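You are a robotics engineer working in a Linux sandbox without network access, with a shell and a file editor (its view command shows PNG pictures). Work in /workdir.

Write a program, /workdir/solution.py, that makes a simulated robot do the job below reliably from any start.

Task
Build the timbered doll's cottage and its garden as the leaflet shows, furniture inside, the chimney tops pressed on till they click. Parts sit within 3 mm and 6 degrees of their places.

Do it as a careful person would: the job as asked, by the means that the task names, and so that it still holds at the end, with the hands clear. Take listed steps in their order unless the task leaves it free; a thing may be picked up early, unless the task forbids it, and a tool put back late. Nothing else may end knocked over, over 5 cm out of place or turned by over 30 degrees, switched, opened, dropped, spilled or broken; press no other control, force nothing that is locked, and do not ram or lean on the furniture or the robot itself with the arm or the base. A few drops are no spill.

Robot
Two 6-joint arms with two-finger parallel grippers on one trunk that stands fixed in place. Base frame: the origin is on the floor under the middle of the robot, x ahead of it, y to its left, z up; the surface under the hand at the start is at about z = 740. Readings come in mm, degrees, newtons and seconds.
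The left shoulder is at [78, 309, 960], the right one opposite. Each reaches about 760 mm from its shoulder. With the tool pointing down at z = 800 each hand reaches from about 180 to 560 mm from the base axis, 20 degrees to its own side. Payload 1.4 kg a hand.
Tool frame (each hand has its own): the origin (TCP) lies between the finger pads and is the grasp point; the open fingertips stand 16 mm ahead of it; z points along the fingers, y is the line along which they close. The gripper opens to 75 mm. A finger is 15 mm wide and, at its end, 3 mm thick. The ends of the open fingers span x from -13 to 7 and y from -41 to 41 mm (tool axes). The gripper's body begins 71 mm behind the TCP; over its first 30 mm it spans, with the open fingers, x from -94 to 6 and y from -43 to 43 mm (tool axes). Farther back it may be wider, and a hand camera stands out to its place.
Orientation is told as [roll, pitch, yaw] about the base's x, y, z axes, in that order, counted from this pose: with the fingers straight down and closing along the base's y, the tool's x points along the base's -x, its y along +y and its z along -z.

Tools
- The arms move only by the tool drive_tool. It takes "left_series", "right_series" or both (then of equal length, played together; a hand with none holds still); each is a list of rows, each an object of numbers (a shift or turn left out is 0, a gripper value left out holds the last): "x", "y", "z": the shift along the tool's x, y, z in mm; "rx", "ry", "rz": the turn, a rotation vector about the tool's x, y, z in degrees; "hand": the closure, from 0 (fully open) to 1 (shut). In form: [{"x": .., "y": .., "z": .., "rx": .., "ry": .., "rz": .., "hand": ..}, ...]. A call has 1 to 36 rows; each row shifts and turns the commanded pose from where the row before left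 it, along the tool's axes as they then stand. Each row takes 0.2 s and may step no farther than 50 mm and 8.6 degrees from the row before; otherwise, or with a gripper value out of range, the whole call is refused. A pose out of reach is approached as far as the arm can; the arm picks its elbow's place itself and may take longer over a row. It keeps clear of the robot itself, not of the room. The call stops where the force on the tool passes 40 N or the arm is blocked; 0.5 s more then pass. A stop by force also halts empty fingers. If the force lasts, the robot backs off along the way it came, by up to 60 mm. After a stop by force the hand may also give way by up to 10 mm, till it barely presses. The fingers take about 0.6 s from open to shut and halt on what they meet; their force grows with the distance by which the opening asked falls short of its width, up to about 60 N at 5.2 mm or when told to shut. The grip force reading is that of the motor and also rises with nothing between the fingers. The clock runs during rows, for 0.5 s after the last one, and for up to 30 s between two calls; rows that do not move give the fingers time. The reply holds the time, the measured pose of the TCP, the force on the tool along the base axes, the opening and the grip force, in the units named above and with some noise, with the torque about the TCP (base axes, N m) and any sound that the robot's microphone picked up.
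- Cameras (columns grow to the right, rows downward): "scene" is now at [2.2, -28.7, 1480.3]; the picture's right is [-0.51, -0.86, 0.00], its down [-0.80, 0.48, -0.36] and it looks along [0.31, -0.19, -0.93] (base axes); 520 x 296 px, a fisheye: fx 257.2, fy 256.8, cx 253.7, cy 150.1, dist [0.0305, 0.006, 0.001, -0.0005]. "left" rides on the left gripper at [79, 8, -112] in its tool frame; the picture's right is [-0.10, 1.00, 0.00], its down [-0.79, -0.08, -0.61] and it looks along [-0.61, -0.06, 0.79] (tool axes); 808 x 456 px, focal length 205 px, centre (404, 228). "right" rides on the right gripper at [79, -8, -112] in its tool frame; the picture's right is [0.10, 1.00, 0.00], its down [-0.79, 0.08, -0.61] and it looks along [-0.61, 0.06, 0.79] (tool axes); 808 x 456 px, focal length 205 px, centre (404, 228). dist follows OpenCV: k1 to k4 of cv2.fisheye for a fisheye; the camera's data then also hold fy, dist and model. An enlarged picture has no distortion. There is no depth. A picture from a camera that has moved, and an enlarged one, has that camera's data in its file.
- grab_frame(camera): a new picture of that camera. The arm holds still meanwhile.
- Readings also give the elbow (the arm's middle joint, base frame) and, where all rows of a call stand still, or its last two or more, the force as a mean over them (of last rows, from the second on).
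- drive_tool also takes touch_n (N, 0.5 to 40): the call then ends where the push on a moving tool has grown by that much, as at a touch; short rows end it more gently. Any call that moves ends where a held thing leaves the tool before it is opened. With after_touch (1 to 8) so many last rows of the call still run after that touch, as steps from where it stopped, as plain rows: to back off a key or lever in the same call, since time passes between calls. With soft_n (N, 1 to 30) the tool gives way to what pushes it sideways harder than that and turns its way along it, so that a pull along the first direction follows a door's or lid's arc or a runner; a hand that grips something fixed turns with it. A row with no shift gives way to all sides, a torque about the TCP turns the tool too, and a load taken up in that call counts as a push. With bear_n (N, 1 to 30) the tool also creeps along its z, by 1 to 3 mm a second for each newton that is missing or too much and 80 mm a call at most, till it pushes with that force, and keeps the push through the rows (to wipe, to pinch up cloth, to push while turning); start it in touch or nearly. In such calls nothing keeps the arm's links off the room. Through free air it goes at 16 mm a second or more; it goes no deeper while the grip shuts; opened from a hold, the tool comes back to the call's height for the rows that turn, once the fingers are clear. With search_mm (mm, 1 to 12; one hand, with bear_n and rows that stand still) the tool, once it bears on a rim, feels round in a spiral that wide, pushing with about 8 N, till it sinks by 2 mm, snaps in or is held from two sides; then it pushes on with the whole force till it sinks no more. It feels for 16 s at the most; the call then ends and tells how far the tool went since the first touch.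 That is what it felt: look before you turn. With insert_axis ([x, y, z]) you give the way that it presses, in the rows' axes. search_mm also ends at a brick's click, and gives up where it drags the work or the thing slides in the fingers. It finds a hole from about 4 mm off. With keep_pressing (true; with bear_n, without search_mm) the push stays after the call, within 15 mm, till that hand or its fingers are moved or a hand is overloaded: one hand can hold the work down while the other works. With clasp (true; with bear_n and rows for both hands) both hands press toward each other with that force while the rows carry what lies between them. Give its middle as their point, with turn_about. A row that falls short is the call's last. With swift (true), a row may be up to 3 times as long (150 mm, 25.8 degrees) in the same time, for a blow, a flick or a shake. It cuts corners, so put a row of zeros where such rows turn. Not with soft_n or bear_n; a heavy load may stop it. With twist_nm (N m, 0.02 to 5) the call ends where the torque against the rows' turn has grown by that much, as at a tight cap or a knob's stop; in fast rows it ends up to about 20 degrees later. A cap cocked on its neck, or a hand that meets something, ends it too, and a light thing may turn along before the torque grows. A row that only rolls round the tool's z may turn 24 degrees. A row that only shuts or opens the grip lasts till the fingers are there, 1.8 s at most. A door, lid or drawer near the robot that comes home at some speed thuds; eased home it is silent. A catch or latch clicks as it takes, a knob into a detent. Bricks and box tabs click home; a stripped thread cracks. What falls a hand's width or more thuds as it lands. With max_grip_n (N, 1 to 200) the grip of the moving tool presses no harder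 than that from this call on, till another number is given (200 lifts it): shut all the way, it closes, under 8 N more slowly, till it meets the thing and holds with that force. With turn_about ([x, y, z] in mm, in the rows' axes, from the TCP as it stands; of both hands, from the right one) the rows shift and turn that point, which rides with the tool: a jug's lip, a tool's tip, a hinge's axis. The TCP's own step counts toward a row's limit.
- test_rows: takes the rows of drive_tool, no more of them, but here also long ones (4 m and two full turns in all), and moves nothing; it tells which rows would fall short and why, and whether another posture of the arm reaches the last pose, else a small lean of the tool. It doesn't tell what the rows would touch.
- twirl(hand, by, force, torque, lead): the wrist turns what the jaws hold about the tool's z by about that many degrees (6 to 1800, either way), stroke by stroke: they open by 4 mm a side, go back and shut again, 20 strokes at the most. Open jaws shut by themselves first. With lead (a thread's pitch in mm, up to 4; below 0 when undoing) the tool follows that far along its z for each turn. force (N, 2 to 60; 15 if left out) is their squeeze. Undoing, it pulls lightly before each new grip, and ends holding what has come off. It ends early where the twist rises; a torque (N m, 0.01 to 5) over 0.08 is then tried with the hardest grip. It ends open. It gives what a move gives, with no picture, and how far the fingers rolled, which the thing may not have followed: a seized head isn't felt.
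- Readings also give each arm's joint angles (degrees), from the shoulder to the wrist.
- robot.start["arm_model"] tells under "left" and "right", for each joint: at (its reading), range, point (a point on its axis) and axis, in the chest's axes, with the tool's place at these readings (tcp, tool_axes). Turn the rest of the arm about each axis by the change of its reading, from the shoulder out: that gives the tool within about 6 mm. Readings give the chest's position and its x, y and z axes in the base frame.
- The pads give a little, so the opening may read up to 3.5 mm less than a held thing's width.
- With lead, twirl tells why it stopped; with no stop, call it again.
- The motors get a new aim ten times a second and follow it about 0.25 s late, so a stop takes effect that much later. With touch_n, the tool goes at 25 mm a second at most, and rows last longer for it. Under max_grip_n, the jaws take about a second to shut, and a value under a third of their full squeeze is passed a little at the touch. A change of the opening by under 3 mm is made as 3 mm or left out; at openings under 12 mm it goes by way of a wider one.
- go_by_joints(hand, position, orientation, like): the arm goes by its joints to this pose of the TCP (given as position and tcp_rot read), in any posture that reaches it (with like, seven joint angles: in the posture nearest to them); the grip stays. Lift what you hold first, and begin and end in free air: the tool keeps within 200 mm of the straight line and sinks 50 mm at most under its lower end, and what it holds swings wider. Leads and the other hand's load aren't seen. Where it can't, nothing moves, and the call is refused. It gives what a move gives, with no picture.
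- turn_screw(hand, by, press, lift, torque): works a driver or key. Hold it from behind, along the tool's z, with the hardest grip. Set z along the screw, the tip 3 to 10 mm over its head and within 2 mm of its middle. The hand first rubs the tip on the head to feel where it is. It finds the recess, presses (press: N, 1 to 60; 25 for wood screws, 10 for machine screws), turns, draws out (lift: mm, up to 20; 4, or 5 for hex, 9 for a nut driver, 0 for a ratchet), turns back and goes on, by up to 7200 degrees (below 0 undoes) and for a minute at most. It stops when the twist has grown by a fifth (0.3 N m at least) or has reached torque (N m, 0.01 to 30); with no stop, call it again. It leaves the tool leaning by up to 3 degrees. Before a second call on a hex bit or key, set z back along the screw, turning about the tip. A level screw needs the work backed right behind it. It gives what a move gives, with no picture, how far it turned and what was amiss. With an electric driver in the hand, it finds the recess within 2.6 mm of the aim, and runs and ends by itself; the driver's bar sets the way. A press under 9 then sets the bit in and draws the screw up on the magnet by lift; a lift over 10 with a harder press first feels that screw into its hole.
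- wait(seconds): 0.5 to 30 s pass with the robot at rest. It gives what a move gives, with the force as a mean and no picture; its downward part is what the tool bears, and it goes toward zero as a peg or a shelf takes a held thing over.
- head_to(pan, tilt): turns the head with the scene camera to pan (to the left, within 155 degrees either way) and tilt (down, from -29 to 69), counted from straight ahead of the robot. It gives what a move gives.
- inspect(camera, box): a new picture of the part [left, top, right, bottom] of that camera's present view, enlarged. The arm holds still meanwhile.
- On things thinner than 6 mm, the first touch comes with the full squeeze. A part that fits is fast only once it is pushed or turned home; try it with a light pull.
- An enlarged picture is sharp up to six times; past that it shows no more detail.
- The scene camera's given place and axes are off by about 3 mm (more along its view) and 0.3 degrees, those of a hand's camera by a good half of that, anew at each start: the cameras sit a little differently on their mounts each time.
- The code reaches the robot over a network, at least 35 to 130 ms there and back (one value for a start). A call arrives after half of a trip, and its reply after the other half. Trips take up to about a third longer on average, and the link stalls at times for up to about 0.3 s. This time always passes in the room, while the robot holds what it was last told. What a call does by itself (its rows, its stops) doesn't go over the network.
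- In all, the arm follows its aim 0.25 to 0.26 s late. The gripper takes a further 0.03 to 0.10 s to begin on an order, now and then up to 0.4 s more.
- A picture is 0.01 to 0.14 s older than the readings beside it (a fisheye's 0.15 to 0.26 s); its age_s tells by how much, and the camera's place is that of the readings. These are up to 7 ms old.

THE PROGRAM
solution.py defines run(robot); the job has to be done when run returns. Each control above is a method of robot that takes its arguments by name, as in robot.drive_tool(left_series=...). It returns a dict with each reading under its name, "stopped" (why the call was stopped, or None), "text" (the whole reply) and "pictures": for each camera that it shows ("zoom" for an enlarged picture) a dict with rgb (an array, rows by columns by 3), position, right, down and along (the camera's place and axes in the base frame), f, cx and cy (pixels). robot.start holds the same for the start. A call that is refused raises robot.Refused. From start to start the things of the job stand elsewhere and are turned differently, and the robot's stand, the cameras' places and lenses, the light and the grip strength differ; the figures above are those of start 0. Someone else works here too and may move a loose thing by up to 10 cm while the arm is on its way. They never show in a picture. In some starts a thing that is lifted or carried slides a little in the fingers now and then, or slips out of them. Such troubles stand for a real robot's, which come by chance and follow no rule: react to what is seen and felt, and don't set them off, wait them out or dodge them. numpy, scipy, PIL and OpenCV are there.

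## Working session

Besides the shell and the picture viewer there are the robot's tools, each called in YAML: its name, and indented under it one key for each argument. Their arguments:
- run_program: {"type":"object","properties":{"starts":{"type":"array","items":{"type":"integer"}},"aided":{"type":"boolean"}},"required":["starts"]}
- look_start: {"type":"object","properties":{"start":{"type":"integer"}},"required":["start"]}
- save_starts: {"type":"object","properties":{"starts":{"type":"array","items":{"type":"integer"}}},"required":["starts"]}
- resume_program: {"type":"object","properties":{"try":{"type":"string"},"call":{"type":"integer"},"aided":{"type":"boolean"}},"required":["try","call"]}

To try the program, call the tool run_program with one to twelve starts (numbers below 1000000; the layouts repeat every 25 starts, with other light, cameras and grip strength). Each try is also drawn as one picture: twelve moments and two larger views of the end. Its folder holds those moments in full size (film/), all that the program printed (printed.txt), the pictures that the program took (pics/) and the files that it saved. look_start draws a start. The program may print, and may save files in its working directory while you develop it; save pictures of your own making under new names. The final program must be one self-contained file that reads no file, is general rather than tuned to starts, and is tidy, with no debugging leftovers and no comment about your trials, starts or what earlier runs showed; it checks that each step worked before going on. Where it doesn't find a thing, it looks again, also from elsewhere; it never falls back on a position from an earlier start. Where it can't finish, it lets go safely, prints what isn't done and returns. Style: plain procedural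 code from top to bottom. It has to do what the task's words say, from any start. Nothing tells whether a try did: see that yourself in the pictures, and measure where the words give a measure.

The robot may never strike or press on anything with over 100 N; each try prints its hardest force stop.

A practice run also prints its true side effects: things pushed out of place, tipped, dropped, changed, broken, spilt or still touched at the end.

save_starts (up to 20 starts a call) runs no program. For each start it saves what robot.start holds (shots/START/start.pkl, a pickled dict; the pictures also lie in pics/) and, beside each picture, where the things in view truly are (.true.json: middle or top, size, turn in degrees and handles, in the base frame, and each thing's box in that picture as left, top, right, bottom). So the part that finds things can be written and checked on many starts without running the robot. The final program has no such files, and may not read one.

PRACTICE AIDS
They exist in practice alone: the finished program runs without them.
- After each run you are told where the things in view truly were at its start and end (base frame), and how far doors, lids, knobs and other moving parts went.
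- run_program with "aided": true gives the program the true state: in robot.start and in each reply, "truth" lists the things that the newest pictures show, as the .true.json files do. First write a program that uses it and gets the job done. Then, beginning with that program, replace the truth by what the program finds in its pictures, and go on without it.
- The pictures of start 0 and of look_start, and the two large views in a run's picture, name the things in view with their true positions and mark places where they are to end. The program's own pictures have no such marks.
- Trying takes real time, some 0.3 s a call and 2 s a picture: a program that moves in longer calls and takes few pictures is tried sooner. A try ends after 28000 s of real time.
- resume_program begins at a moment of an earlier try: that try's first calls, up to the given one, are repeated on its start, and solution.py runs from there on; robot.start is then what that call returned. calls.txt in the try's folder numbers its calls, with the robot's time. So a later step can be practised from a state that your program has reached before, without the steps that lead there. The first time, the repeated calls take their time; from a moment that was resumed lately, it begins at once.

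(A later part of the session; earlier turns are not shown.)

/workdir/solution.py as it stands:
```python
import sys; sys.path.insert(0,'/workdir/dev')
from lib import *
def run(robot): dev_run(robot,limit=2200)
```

View /workdir/v/a.png

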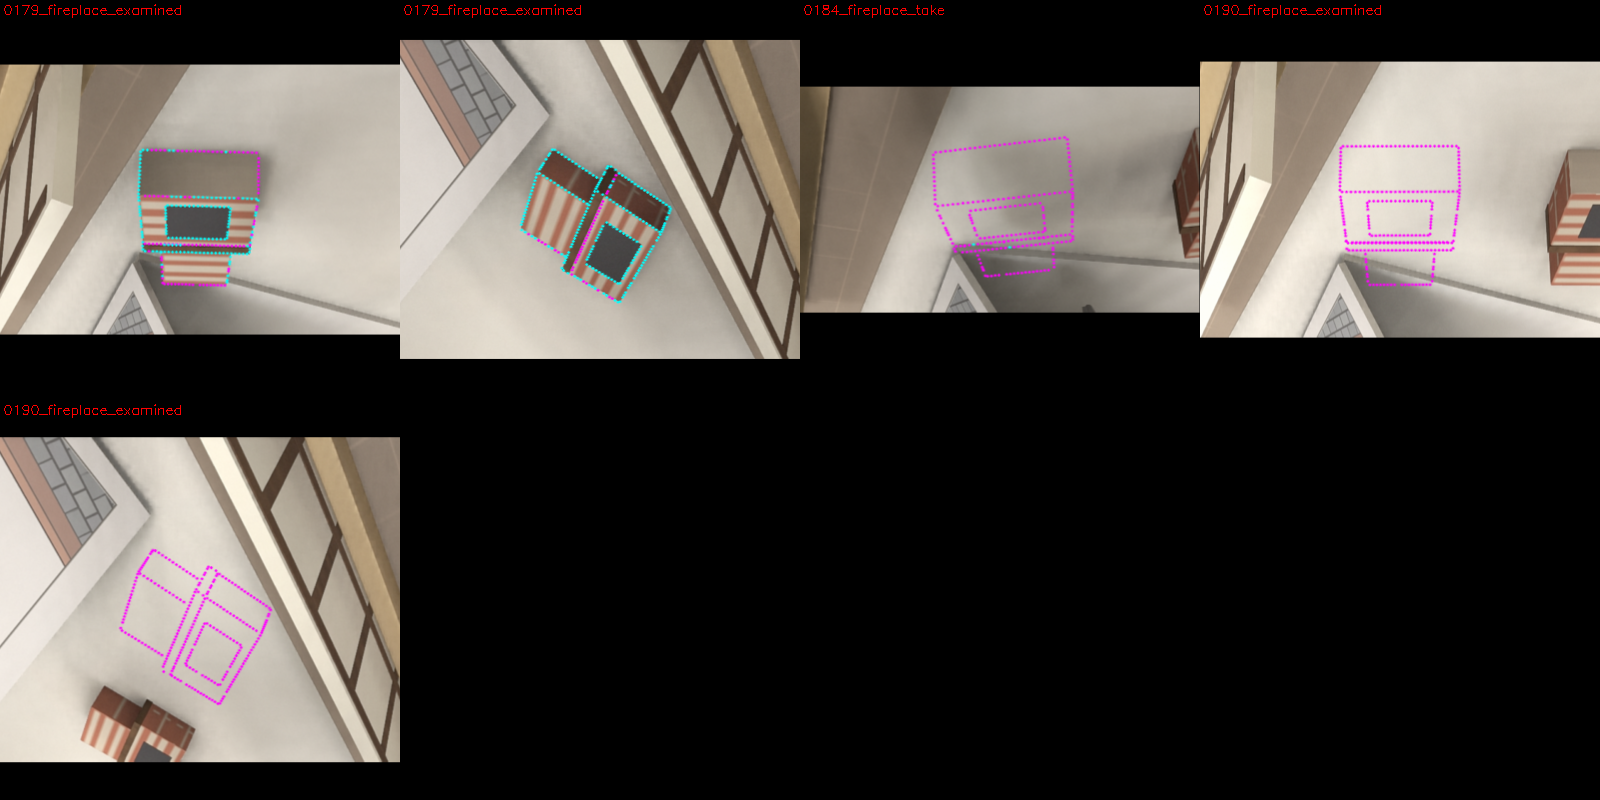

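```bash
cd /workdir; for s in 45 48 50 57; do echo == $s; grep -E "placed|stack|take|SAVED (roof|chimney|pot)" runs/057_start$s/log.txt | awk '/roof take/{f=1} /barrel take/{f=0} f' | sed 's/np.float64//g' | cut -c1-150 | tail -32; done
```

```text
== 45
 660 roof take right w8.0 tilt 10 lean 0 skew 0 total 1.5 at [ -43. -370.   -0.] then goal tilt 10 lean 0 cost 1.0 sunk 6
 703    placed 0.83 off 0.61 angle 0.22 [-0.09  0.14  0.59]
 704 SAVED roof clock 1327 real 1722 cpu 261
 711 chimney take right w22.0 tilt 30 lean 0 skew 0 total 1.2 at [-230. -178.    0.] then goal tilt 30 lean 0 cost 0.4 sunk 8.6
 742    placed 0.82 off 0.44 angle 0.73 [-0.18  0.31  0.43]
 743 SAVED chimney clock 1404 real 1820 cpu 275
 750 pot take right w12.0 tilt 11 lean 0 skew 15 total 18.5 at [-275.  -78.   -3.] then goal tilt 79 lean 0 cost 6.8 sunk 7
 784 pot take left w12.0 tilt 18 lean 0 skew 0 total 10.0 at [-205.   98.    6.] then goal tilt 69 lean 0 cost 5.6 sunk 7
 814    placed 0.86 off 1.15 angle 0.38 [-0.04  0.16  1.47]
 840    stack roof 0.81 ['0.93', '0.96'] [-0.25 -0.02  0.56] [-0.02  0.39 -0.28]
 840    stack chimney 0.71 ['0.93', '0.96'] [-0.12  0.36  0.46] [  0.56   0.09 179.26]
 845    stack roof 0.81 ['0.92', '0.96'] [-0.36 -0.02  0.66] [-0.02  0.53 -0.24]
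 845    stack chimney 0.60 ['0.92', '0.96'] [-0.21  0.13  0.55] [  0.74  -0.12 179.1 ]
 846 SAVED pot clock 1609 real 2041 cpu 307
 853 pot take right w12.0 tilt 20 lean 0 skew 0 total 9.2 at [-236. -383.    6.] then goal tilt 70 lean 0 cost 3.5 sunk 7
 892    placed 0.62 off 1.99 angle 1.14 [0.16 1.26 1.57]
 919    stack roof 0.77 ['0.82', '0.93'] [0.58 2.05 0.74] [ 0.27  0.23 -0.18]
 919    stack chimney 0.69 ['0.82', '0.93'] [0.68 1.73 0.24] [  0.01   0.61 177.85]
 927    stack roof 0.77 ['0.83', '0.93'] [0.7  2.   0.67] [ 0.35  0.13 -0.21]
 927    stack chimney 0.69 ['0.83', '0.93'] [0.71 1.44 0.18] [  0.11   0.29 177.92]
 935    stack roof 0.75 ['0.84', '0.94'] [0.79 1.54 0.58] [ 0.38  0.1  -0.23]
 935    stack chimney 0.70 ['0.84', '0.94'] [0.74 0.64 0.12] [  0.16  -0.05 177.95]
 940    stack roof 0.79 ['0.85', '0.93'] [0.78 1.43 0.72] [ 0.27  0.12 -0.25]
 940    stack chimney 0.74 ['0.85', '0.93'] [0.57 0.81 0.51] [ -0.02   0.49 178.64]
 941 SAVED pot clock 1763 real 2242 cpu 336
== 48
 607 roof take right w8.0 tilt 30 lean 0 skew 0 total 18.6 at [  46. -322.   -0.] then table tilt 30 lean 0 cost 0.3 sunk None
 633 roof take right w10.0 tilt 40 lean 0 skew 0 total 10.5 at [ -47. -510.   -9.] then goal tilt 40 lean 0 cost 1.1 sunk 6
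 670    placed 0.68 off 1.84 angle 0.12 [1.15 1.42 0.16]
 671 roof take left w8.0 tilt 40 lean 0 skew 0 total 4.6 at [ 1.  1. 72.] then goal tilt 40 lean 0 cost 1.3 sunk 6
 708    placed 0.82 off 0.89 angle 0.15 [ 0.57 -0.07  0.68]
 709 SAVED roof clock 1308 real 1717 cpu 257
 716 chimney take right w34.0 tilt 40 lean 0 skew 0 total 2.7 at [-140. -330.   -0.] then goal tilt 40 lean 0 cost 1.1 sunk 8.6
 747    placed 0.76 off 0.49 angle 0.79 [0.98 0.55 0.27]
 748 SAVED chimney clock 1377 real 1799 cpu 268
 755 pot take right w12.0 tilt 21 lean 0 skew 0 total 10.1 at [-203. -118.    6.] then goal tilt 69 lean 0 cost 5.6 sunk 7
 793    placed 0.86 off 1.24 angle 0.27 [0.72 0.58 1.57]
 820    stack roof 0.83 ['0.98', '0.96'] [1.18 1.41 0.55] [ 0.03  0.14 -0.3 ]
 820    stack chimney 0.78 ['0.98', '0.96'] [1.32 1.65 0.45] [ 0.19  0.42 -1.51]
 829    stack roof 0.83 ['0.97', '0.96'] [1.17 0.79 0.61] [ 0.04  0.14 -0.3 ]
 829    stack chimney 0.84 ['0.97', '0.96'] [1.34 0.81 0.37] [ 0.38  0.58 -1.61]
 834    stack roof 0.84 ['1.00', '0.96'] [1.29 0.47 0.58] [-0.03  0.09 -0.31]
 834    stack chimney 0.77 ['1.00', '0.96'] [1.31 0.45 0.39] [ 0.4   0.68 -1.72]
 835 SAVED pot clock 1515 real 1972 cpu 291
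 842 pot take right w12.0 tilt 31 lean 0 skew 0 total 9.2 at [-215. -342.    6.] then goal tilt 59 lean 0 cost 4.4 sunk 7
 869    placed 0.85 off 1.56 angle 0.11 [1.1  0.62 1.48]
 897    stack roof 0.65 ['0.89', '0.92'] [1.22 1.71 0.46] [ 0.16  0.23 -0.15]
 897    stack chimney 0.72 ['0.89', '0.92'] [1.63 0.51 0.01] [ 0.32  0.07 -2.33]
 900    stack roof 0.69 ['0.90', '0.93'] [1.24 1.49 0.35] [ 0.23  0.31 -0.1 ]
 900    stack chimney 0.75 ['0.90', '0.93'] [ 1.57  0.28 -0.05] [ 1.38  0.17 -1.85]
 905    stack roof 0.71 ['0.93', '0.94'] [1.37 1.44 0.45] [ 0.2   0.13 -0.16]
 905    stack chimney 0.75 ['0.93', '0.94'] [1.31 0.89 0.48] [ 1.   -0.19 -0.77]
 906 SAVED pot clock 1622 real 2112 cpu 310
== 50
1380    placed 0.69 off 1.43 angle 0.62 [0.34 2.73 1.49]
1407    stack roof 0.78 ['0.72', '0.90'] [-0.47  2.47  0.88] [ 0.29 -0.11 -0.01]
1407    stack chimney 0.70 ['0.72', '0.90'] [0.87 2.77 0.21] [-0.07  0.34 -1.3 ]
1415    stack roof 0.76 ['0.74', '0.90'] [-1.34  1.41  1.17] [-0.03 -0.23 -0.53]
1415    stack chimney 0.68 ['0.74', '0.90'] [ 0.54  1.81 -0.17] [ 0.01  0.19 -1.32]
1422    stack roof 0.75 ['0.74', '0.90'] [-1.8   0.54  1.35] [-0.13 -0.28 -0.71]
1422    stack chimney 0.67 ['0.74', '0.90'] [ 0.15  0.84 -0.34] [ 0.21 -0.08 -1.38]
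1430    stack roof 0.73 ['0.73', '0.90'] [-2.43 -0.48  1.4 ] [-0.18 -0.36 -0.96]
1430    stack chimney 0.67 ['0.73', '0.90'] [-0.28 -0.1  -0.6 ] [ 0.55 -0.28 -1.38]
1442    stack roof 0.73 ['0.84', '0.91'] [-0.8  -0.25  1.28] [ 0.09 -0.42 -0.15]
1442    stack chimney 0.73 ['0.84', '0.91'] [0.37 0.01 0.13] [ 0.26 -0.05 -1.19]
1443 SAVED pot clock 2889 real 3555 cpu 630
1450 pot take right w12.0 tilt 28 lean 0 skew 0 total 8.5 at [-122. -274.    7.] then goal tilt 60 lean 0 cost 4.5 sunk 7
1480 pot take right w12.0 tilt 29 lean 0 skew 0 total 9.5 at [-204.   96.    6.] then goal tilt 60 lean 0 cost 4.5 sunk 7
1511 pot take right w12.0 tilt 20 lean 0 skew 0 total 10.2 at [-205.  177.    5.] then goal tilt 70 lean 0 cost 5.7 sunk 7
1541 pot take right w12.0 tilt 20 lean 0 skew 0 total 10.9 at [-200.  174.    5.] then goal tilt 70 lean 0 cost 5.7 sunk 7
1592    placed 0.83 off 1.23 angle 0.38 [-2.04  0.03  0.93]
1620    stack roof 0.73 ['0.95', '0.80'] [-1.14  0.7   1.06] [ 0.04 -0.42 -0.32]
1620    stack chimney 0.62 ['0.95', '0.80'] [-0.16 -0.06  0.32] [-0.17  0.6   0.38]
1625    stack roof 0.79 ['0.97', '0.82'] [-1.55  1.15  1.23] [-0.01 -0.31 -0.28]
1625    stack chimney 0.63 ['0.97', '0.82'] [0.5  0.78 0.15] [0.1  0.3  0.79]
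1638    stack roof 0.67 ['0.80', '0.81'] [0.52 1.38 0.54] [ 0.08 -0.   -0.03]
1638    stack chimney 0.69 ['0.80', '0.81'] [1.05 0.95 0.18] [0.52 0.62 0.82]
1646    stack roof 0.68 ['0.81', '0.80'] [0.81 1.98 0.23] [0.21 0.03 0.09]
1646    stack chimney 0.76 ['0.81', '0.80'] [ 1.48  1.69 -0.16] [0.93 0.68 0.91]
1654    stack roof 0.67 ['0.82', '0.80'] [0.82 2.1  0.18] [0.28 0.01 0.13]
1654    stack chimney 0.76 ['0.82', '0.80'] [ 1.22  1.7  -0.28] [1.49 0.62 1.18]
1662    stack roof 0.67 ['0.81', '0.80'] [0.84 1.13 0.1 ] [ 0.26 -0.07  0.07]
1662    stack chimney 0.70 ['0.81', '0.80'] [ 0.95  0.64 -0.31] [1.84 0.56 1.3 ]
1667    stack roof 0.73 ['0.80', '0.80'] [0.89 1.1  0.12] [ 0.25 -0.05  0.16]
1667    stack chimney 0.83 ['0.80', '0.80'] [ 0.97  0.85 -0.16] [0.72 0.22 1.85]
1668 SAVED pot clock 3318 real 3861 cpu 682
== 57
 684 roof take right w10.0 tilt 35 lean 0 skew 0 total 10.3 at [  24. -313.   -4.] then goal tilt 40 lean 0 cost 1.1 sunk 6
 726    placed 0.75 off 0.12 angle 0.28 [-0.07  0.09  0.04]
 727 SAVED roof clock 1390 real 1728 cpu 254
 743 chimney take right w34.0 tilt 30 lean 0 skew 0 total 2.1 at [-216. -302.   -0.] then goal tilt 30 lean 0 cost 0.7 sunk 8.6
 775    placed 0.69 off 0.96 angle 0.32 [0.15 2.69 1.01]
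 776 SAVED chimney clock 1472 real 1848 cpu 275
 783 pot take right w15.0 tilt 28 lean 0 skew 0 total 18.1 at [  55. -190.    5.] then table tilt 6 lean 0 cost 0.0 sunk None
 812 pot take left w12.0 tilt 30 lean 0 skew 0 total 9.2 at [-171.  182.    6.] then goal tilt 60 lean 0 cost 4.5 sunk 7
 840    placed 0.73 off 1.40 angle 0.59 [0.6  2.62 2.59]
 864    stack roof 0.78 ['0.93', '0.95'] [0.12 0.37 1.02] [ 0.27 -0.05  0.1 ]
 864    stack chimney 0.78 ['0.93', '0.95'] [0.54 1.34 0.01] [  1.11  -0.4  179.54]
 869    stack roof 0.79 ['0.88', '0.95'] [0.31 0.85 0.75] [ 0.23 -0.06  0.15]
 869    stack chimney 0.81 ['0.88', '0.95'] [0.25 1.34 0.15] [  0.77  -0.08 179.45]
 870 SAVED pot clock 1664 real 2073 cpu 308
 877 pot take right w12.0 tilt 30 lean 0 skew 0 total 9.2 at [-168. -324.    6.] then goal tilt 60 lean 0 cost 4.4 sunk 7
 908    placed 0.74 off 1.43 angle 0.74 [-0.55  0.84  1.37]
 934    stack roof 0.79 ['0.89', '0.94'] [0.34 1.56 0.49] [0.29 0.04 0.12]
 934    stack chimney 0.86 ['0.89', '0.94'] [ 0.39  1.4  -0.05] [ -0.2   -0.19 179.12]
 942    stack roof 0.77 ['0.90', '0.94'] [0.37 1.29 0.35] [0.35 0.01 0.1 ]
 942    stack chimney 0.87 ['0.90', '0.94'] [ 0.05  0.61 -0.12] [ -0.69  -0.31 179.59]
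 947    stack roof 0.76 ['0.84', '0.94'] [0.42 1.31 0.44] [0.25 0.03 0.13]
 947    stack chimney 0.92 ['0.84', '0.94'] [0.41 0.95 0.18] [ -0.58  -0.06 179.78]
 948 SAVED pot clock 1793 real 2212 cpu 327
```

```bash
cd /workdir && ls && wc -l src/*.py && cat dev/go.sh && cat dev/build.py
```

```text
dev
pics
runs
shots
solution.py
src
start0
tab.py
v
   171 src/a_geom.py
   256 src/b_kit.py
   236 src/c_see.py
   186 src/d_arm.py
   148 src/e_plan.py
   390 src/e_route.py
   170 src/f_move.py
   184 src/g_look.py
   407 src/h_find.py
   470 src/i_work.py
   153 src/y_run.py
  2771 total
#!/bin/bash
# go.sh "python kwargs for dev_run"
cat > /workdir/solution.py <<X
import sys; sys.path.insert(0,'/workdir/dev')
from lib import *
def run(robot): dev_run(robot,$1)
X
import glob,re,ast
text=''.join(open(f).read().rstrip('\n')+'\n'+('' if i else '') for i,f in enumerate(sorted(glob.glob('/workdir/src/[a-y]_*.py'))))
lines=[l for l in text.split('\n') if not re.match(r'\s*DEBUG\w*\(',l)]
text='\n'.join(lines)
text=re.sub(r'\n+(# -{70,}\n# [A-Z])',r'\n\n\n\1',text)
assert 'DEBUG' not in text
ast.parse(text)
open('/workdir/solution.py','w').write(text)
print(len(text.split('\n')),'lines')
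```

```bash
cd /workdir && cat src/y_run.py
```

```text
# ---------------------------------------------------------------------------
# The job
# ---------------------------------------------------------------------------

def new_job(robot):
    job = {"robot": robot, "arms": {hand: make_arm(robot.start, hand) for hand in HANDS}, "parts": [], "clicks": 0,
           "dice": np.random.default_rng(0), "eye": np.eye(4), "kit": pose((520, 0, 749))}
    holders = list(HOLDERS)
    for name, goal, depth in STEPS:
        holder = next((holder for holder in holders if holder[0] == name), None)
        job["parts"].append({"kind": name, "goal": goal, "depth": depth, "hand": None, "done": False,
                             "seen at": np.zeros(3), "examined": True, "doubted": False, "clicked": False, "tried": [], "rounds": 0,
                             "T": flat_pose(*holders.pop(holders.index(holder))[1:3]) if holder else None})
    for arm, side in zip(job["arms"].values(), (1, -1)):
        arm["kit"] = inverse(job["kit"])
        arm["park"] = solve_joints(arm, pose((200, 420 * side, 980), turn(Z, 30 * side) @ DOWN))[0]
    return job


def get_bearings(job):
    """Finds the kit and learns the arms' errors; tells whether the kit was found."""
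    for hand, arm in job["arms"].items():
        drive(job, hand, eased(arm, arm["q"], arm["park"], 70))
    if not any(find_kit(job, pan) for pan in (0, -15, 15)):
        return False
    for hand in HANDS:
        calibrate_mount(job, hand)
        attempt(job, calibrate_arm, hand)
        attempt(job, park, hand)
    DEBUG_save(job, "calibrated")
    return True


def recover(job):
    """After a mishap: notes what has slipped from the fingers and frees the hands."""
    for hand, arm in job["arms"].items():
        if arm["held"] and not holds(job, arm["held"]):
            note_free(job, arm["held"], None)
        if room_around(job, hand) < 8:
            get_clear(job, hand)


def attempt(job, step, *arguments):
    """Does a step and returns its result; after a mishap it frees the hands and returns None."""
    try:
        return step(job, *arguments)
    except (Mishap, job["robot"].Refused, ValueError) as mishap:
        DEBUG_trace(mishap)
        print(f"{step.__name__}: {mishap}")
    if step is not recover:
        attempt(job, recover)
    return None


def advance(job, part, keeper=None):
    """Does the next thing for a part; returns False if there is nothing that can be done."""
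    if not part["hand"] and part["T"] is None:
        return survey(job, [part], part["seen at"])
    if not part["hand"] and not part["examined"]:
        examine(job, part)
        part["done"] = is_home(job, part)
    elif needs_pressing(job, part):
        press_home(job, part)
    else:
        leg = next_leg(job, part, keeper)
        DEBUG_leg(job, part, leg)
        if leg is None:
            return False
        {"take": take, "table": set_down, "hand": hand_over, "goal": fit_in}[leg["to"]](job, part, leg)
    return True


def put_away(job, part):
    """Puts a held part down wherever there is room for it; if need be, just as it hangs from the fingers."""
    kind, arm, ground = KINDS[part["kind"]], job["arms"][part["hand"]], ground_of(job)
    grounds, hanging = widened(ground), pose(R=DOWN) @ part["in hand"]
    hanging = shifted(hanging, (3 - apply(hanging, kind["skin"])[:, 2].min(initial=-16)) * Z)
    for rests, slants in ((rests_of(kind), SQUARE), (rests_of(kind), PUTTING_SLANTS), ([hanging], SQUARE)):
        legs = [some_of(stances(arm, held_grip(part), variants(kind, place), 40, grounds, slants), 0)
                for place in resting_places(job, kind, ground, rests)]
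        for leg in sorted(legs, key=lambda leg: leg["cost"]):
            if np.isfinite(leg["cost"]) and arm_fits(job, part, part["hand"], leg["tool"]):
                DEBUG(part["kind"], "table (put away)")
                return set_down(job, part, leg, blindly=True)


def make_way(job, part):
    """Helps a part that has no route: frees the other hand, or else has that hand hold a part that is in the way."""
    others = [other for other in job["parts"] if other is not part and not other["done"] and (other["hand"] or other["T"] is not None)]
    for other in sorted(others, key=lambda other: -1 if other["hand"] else gap(other["T"], part["T"])[0])[:4]:
        if other["hand"]:
            return put_away(job, other)
        without = dict(job, parts=[rest for rest in job["parts"] if rest is not other])
        leg = plan_route(without, part, grips_of(KINDS[part["kind"]], True), True)
        if leg:
            DEBUG("making way:", other["kind"])
            keeper = other_hand(leg["hand"])
            any(other["hand"] == keeper or attempt(job, advance, other, keeper) is False for _ in range(16))
            return


def free_hand(job, part):
    for _ in range(4):
        if part["hand"]:
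            attempt(job, put_away, part)


def build_in(job, part):
    """Works at a part till it is in its place. Where it is stuck, it puts the part down and looks anew."""
    dead_ends = failures = legs = 0
    for _ in range(30):
        went_on = attempt(job, advance, part)
        dead_ends += went_on is False
        failures = 0 if went_on else failures + 1
        legs = legs + 1 if part["hand"] else 0
        if part is not next_part(job) or dead_ends > 3:
            break
        if part["hand"] and (went_on is False or failures > 1 or legs > 5):
            attempt(job, put_away, part)
        elif went_on is False:
            part["examined"] = False
            if dead_ends == 2 and part["T"] is not None:
                attempt(job, make_way, part)
    free_hand(job, part)


def next_part(job):
    return next((part for part in job["parts"] if not part["done"]), None)


def build(job):
    attempt(job, survey, missing_parts(job), (0, 500))
    DEBUG_save(job, "surveyed")
    while (part := next_part(job)) and part["rounds"] < 3:
        part["rounds"] += 1
        build_in(job, part)
        DEBUG_save(job, part["kind"])
        if part["hand"]:
            break
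    for part in job["parts"]:
        free_hand(job, part)
    for hand in HANDS * 2:
        attempt(job, park, hand)


def run(robot):
    job = new_job(robot)
    if attempt(job, get_bearings):
        build(job)
    left = [part["kind"] for part in job["parts"] if not part["done"]]
    print("Not done: " + ", ".join(left) if left else "The cottage and its garden are built.")
```

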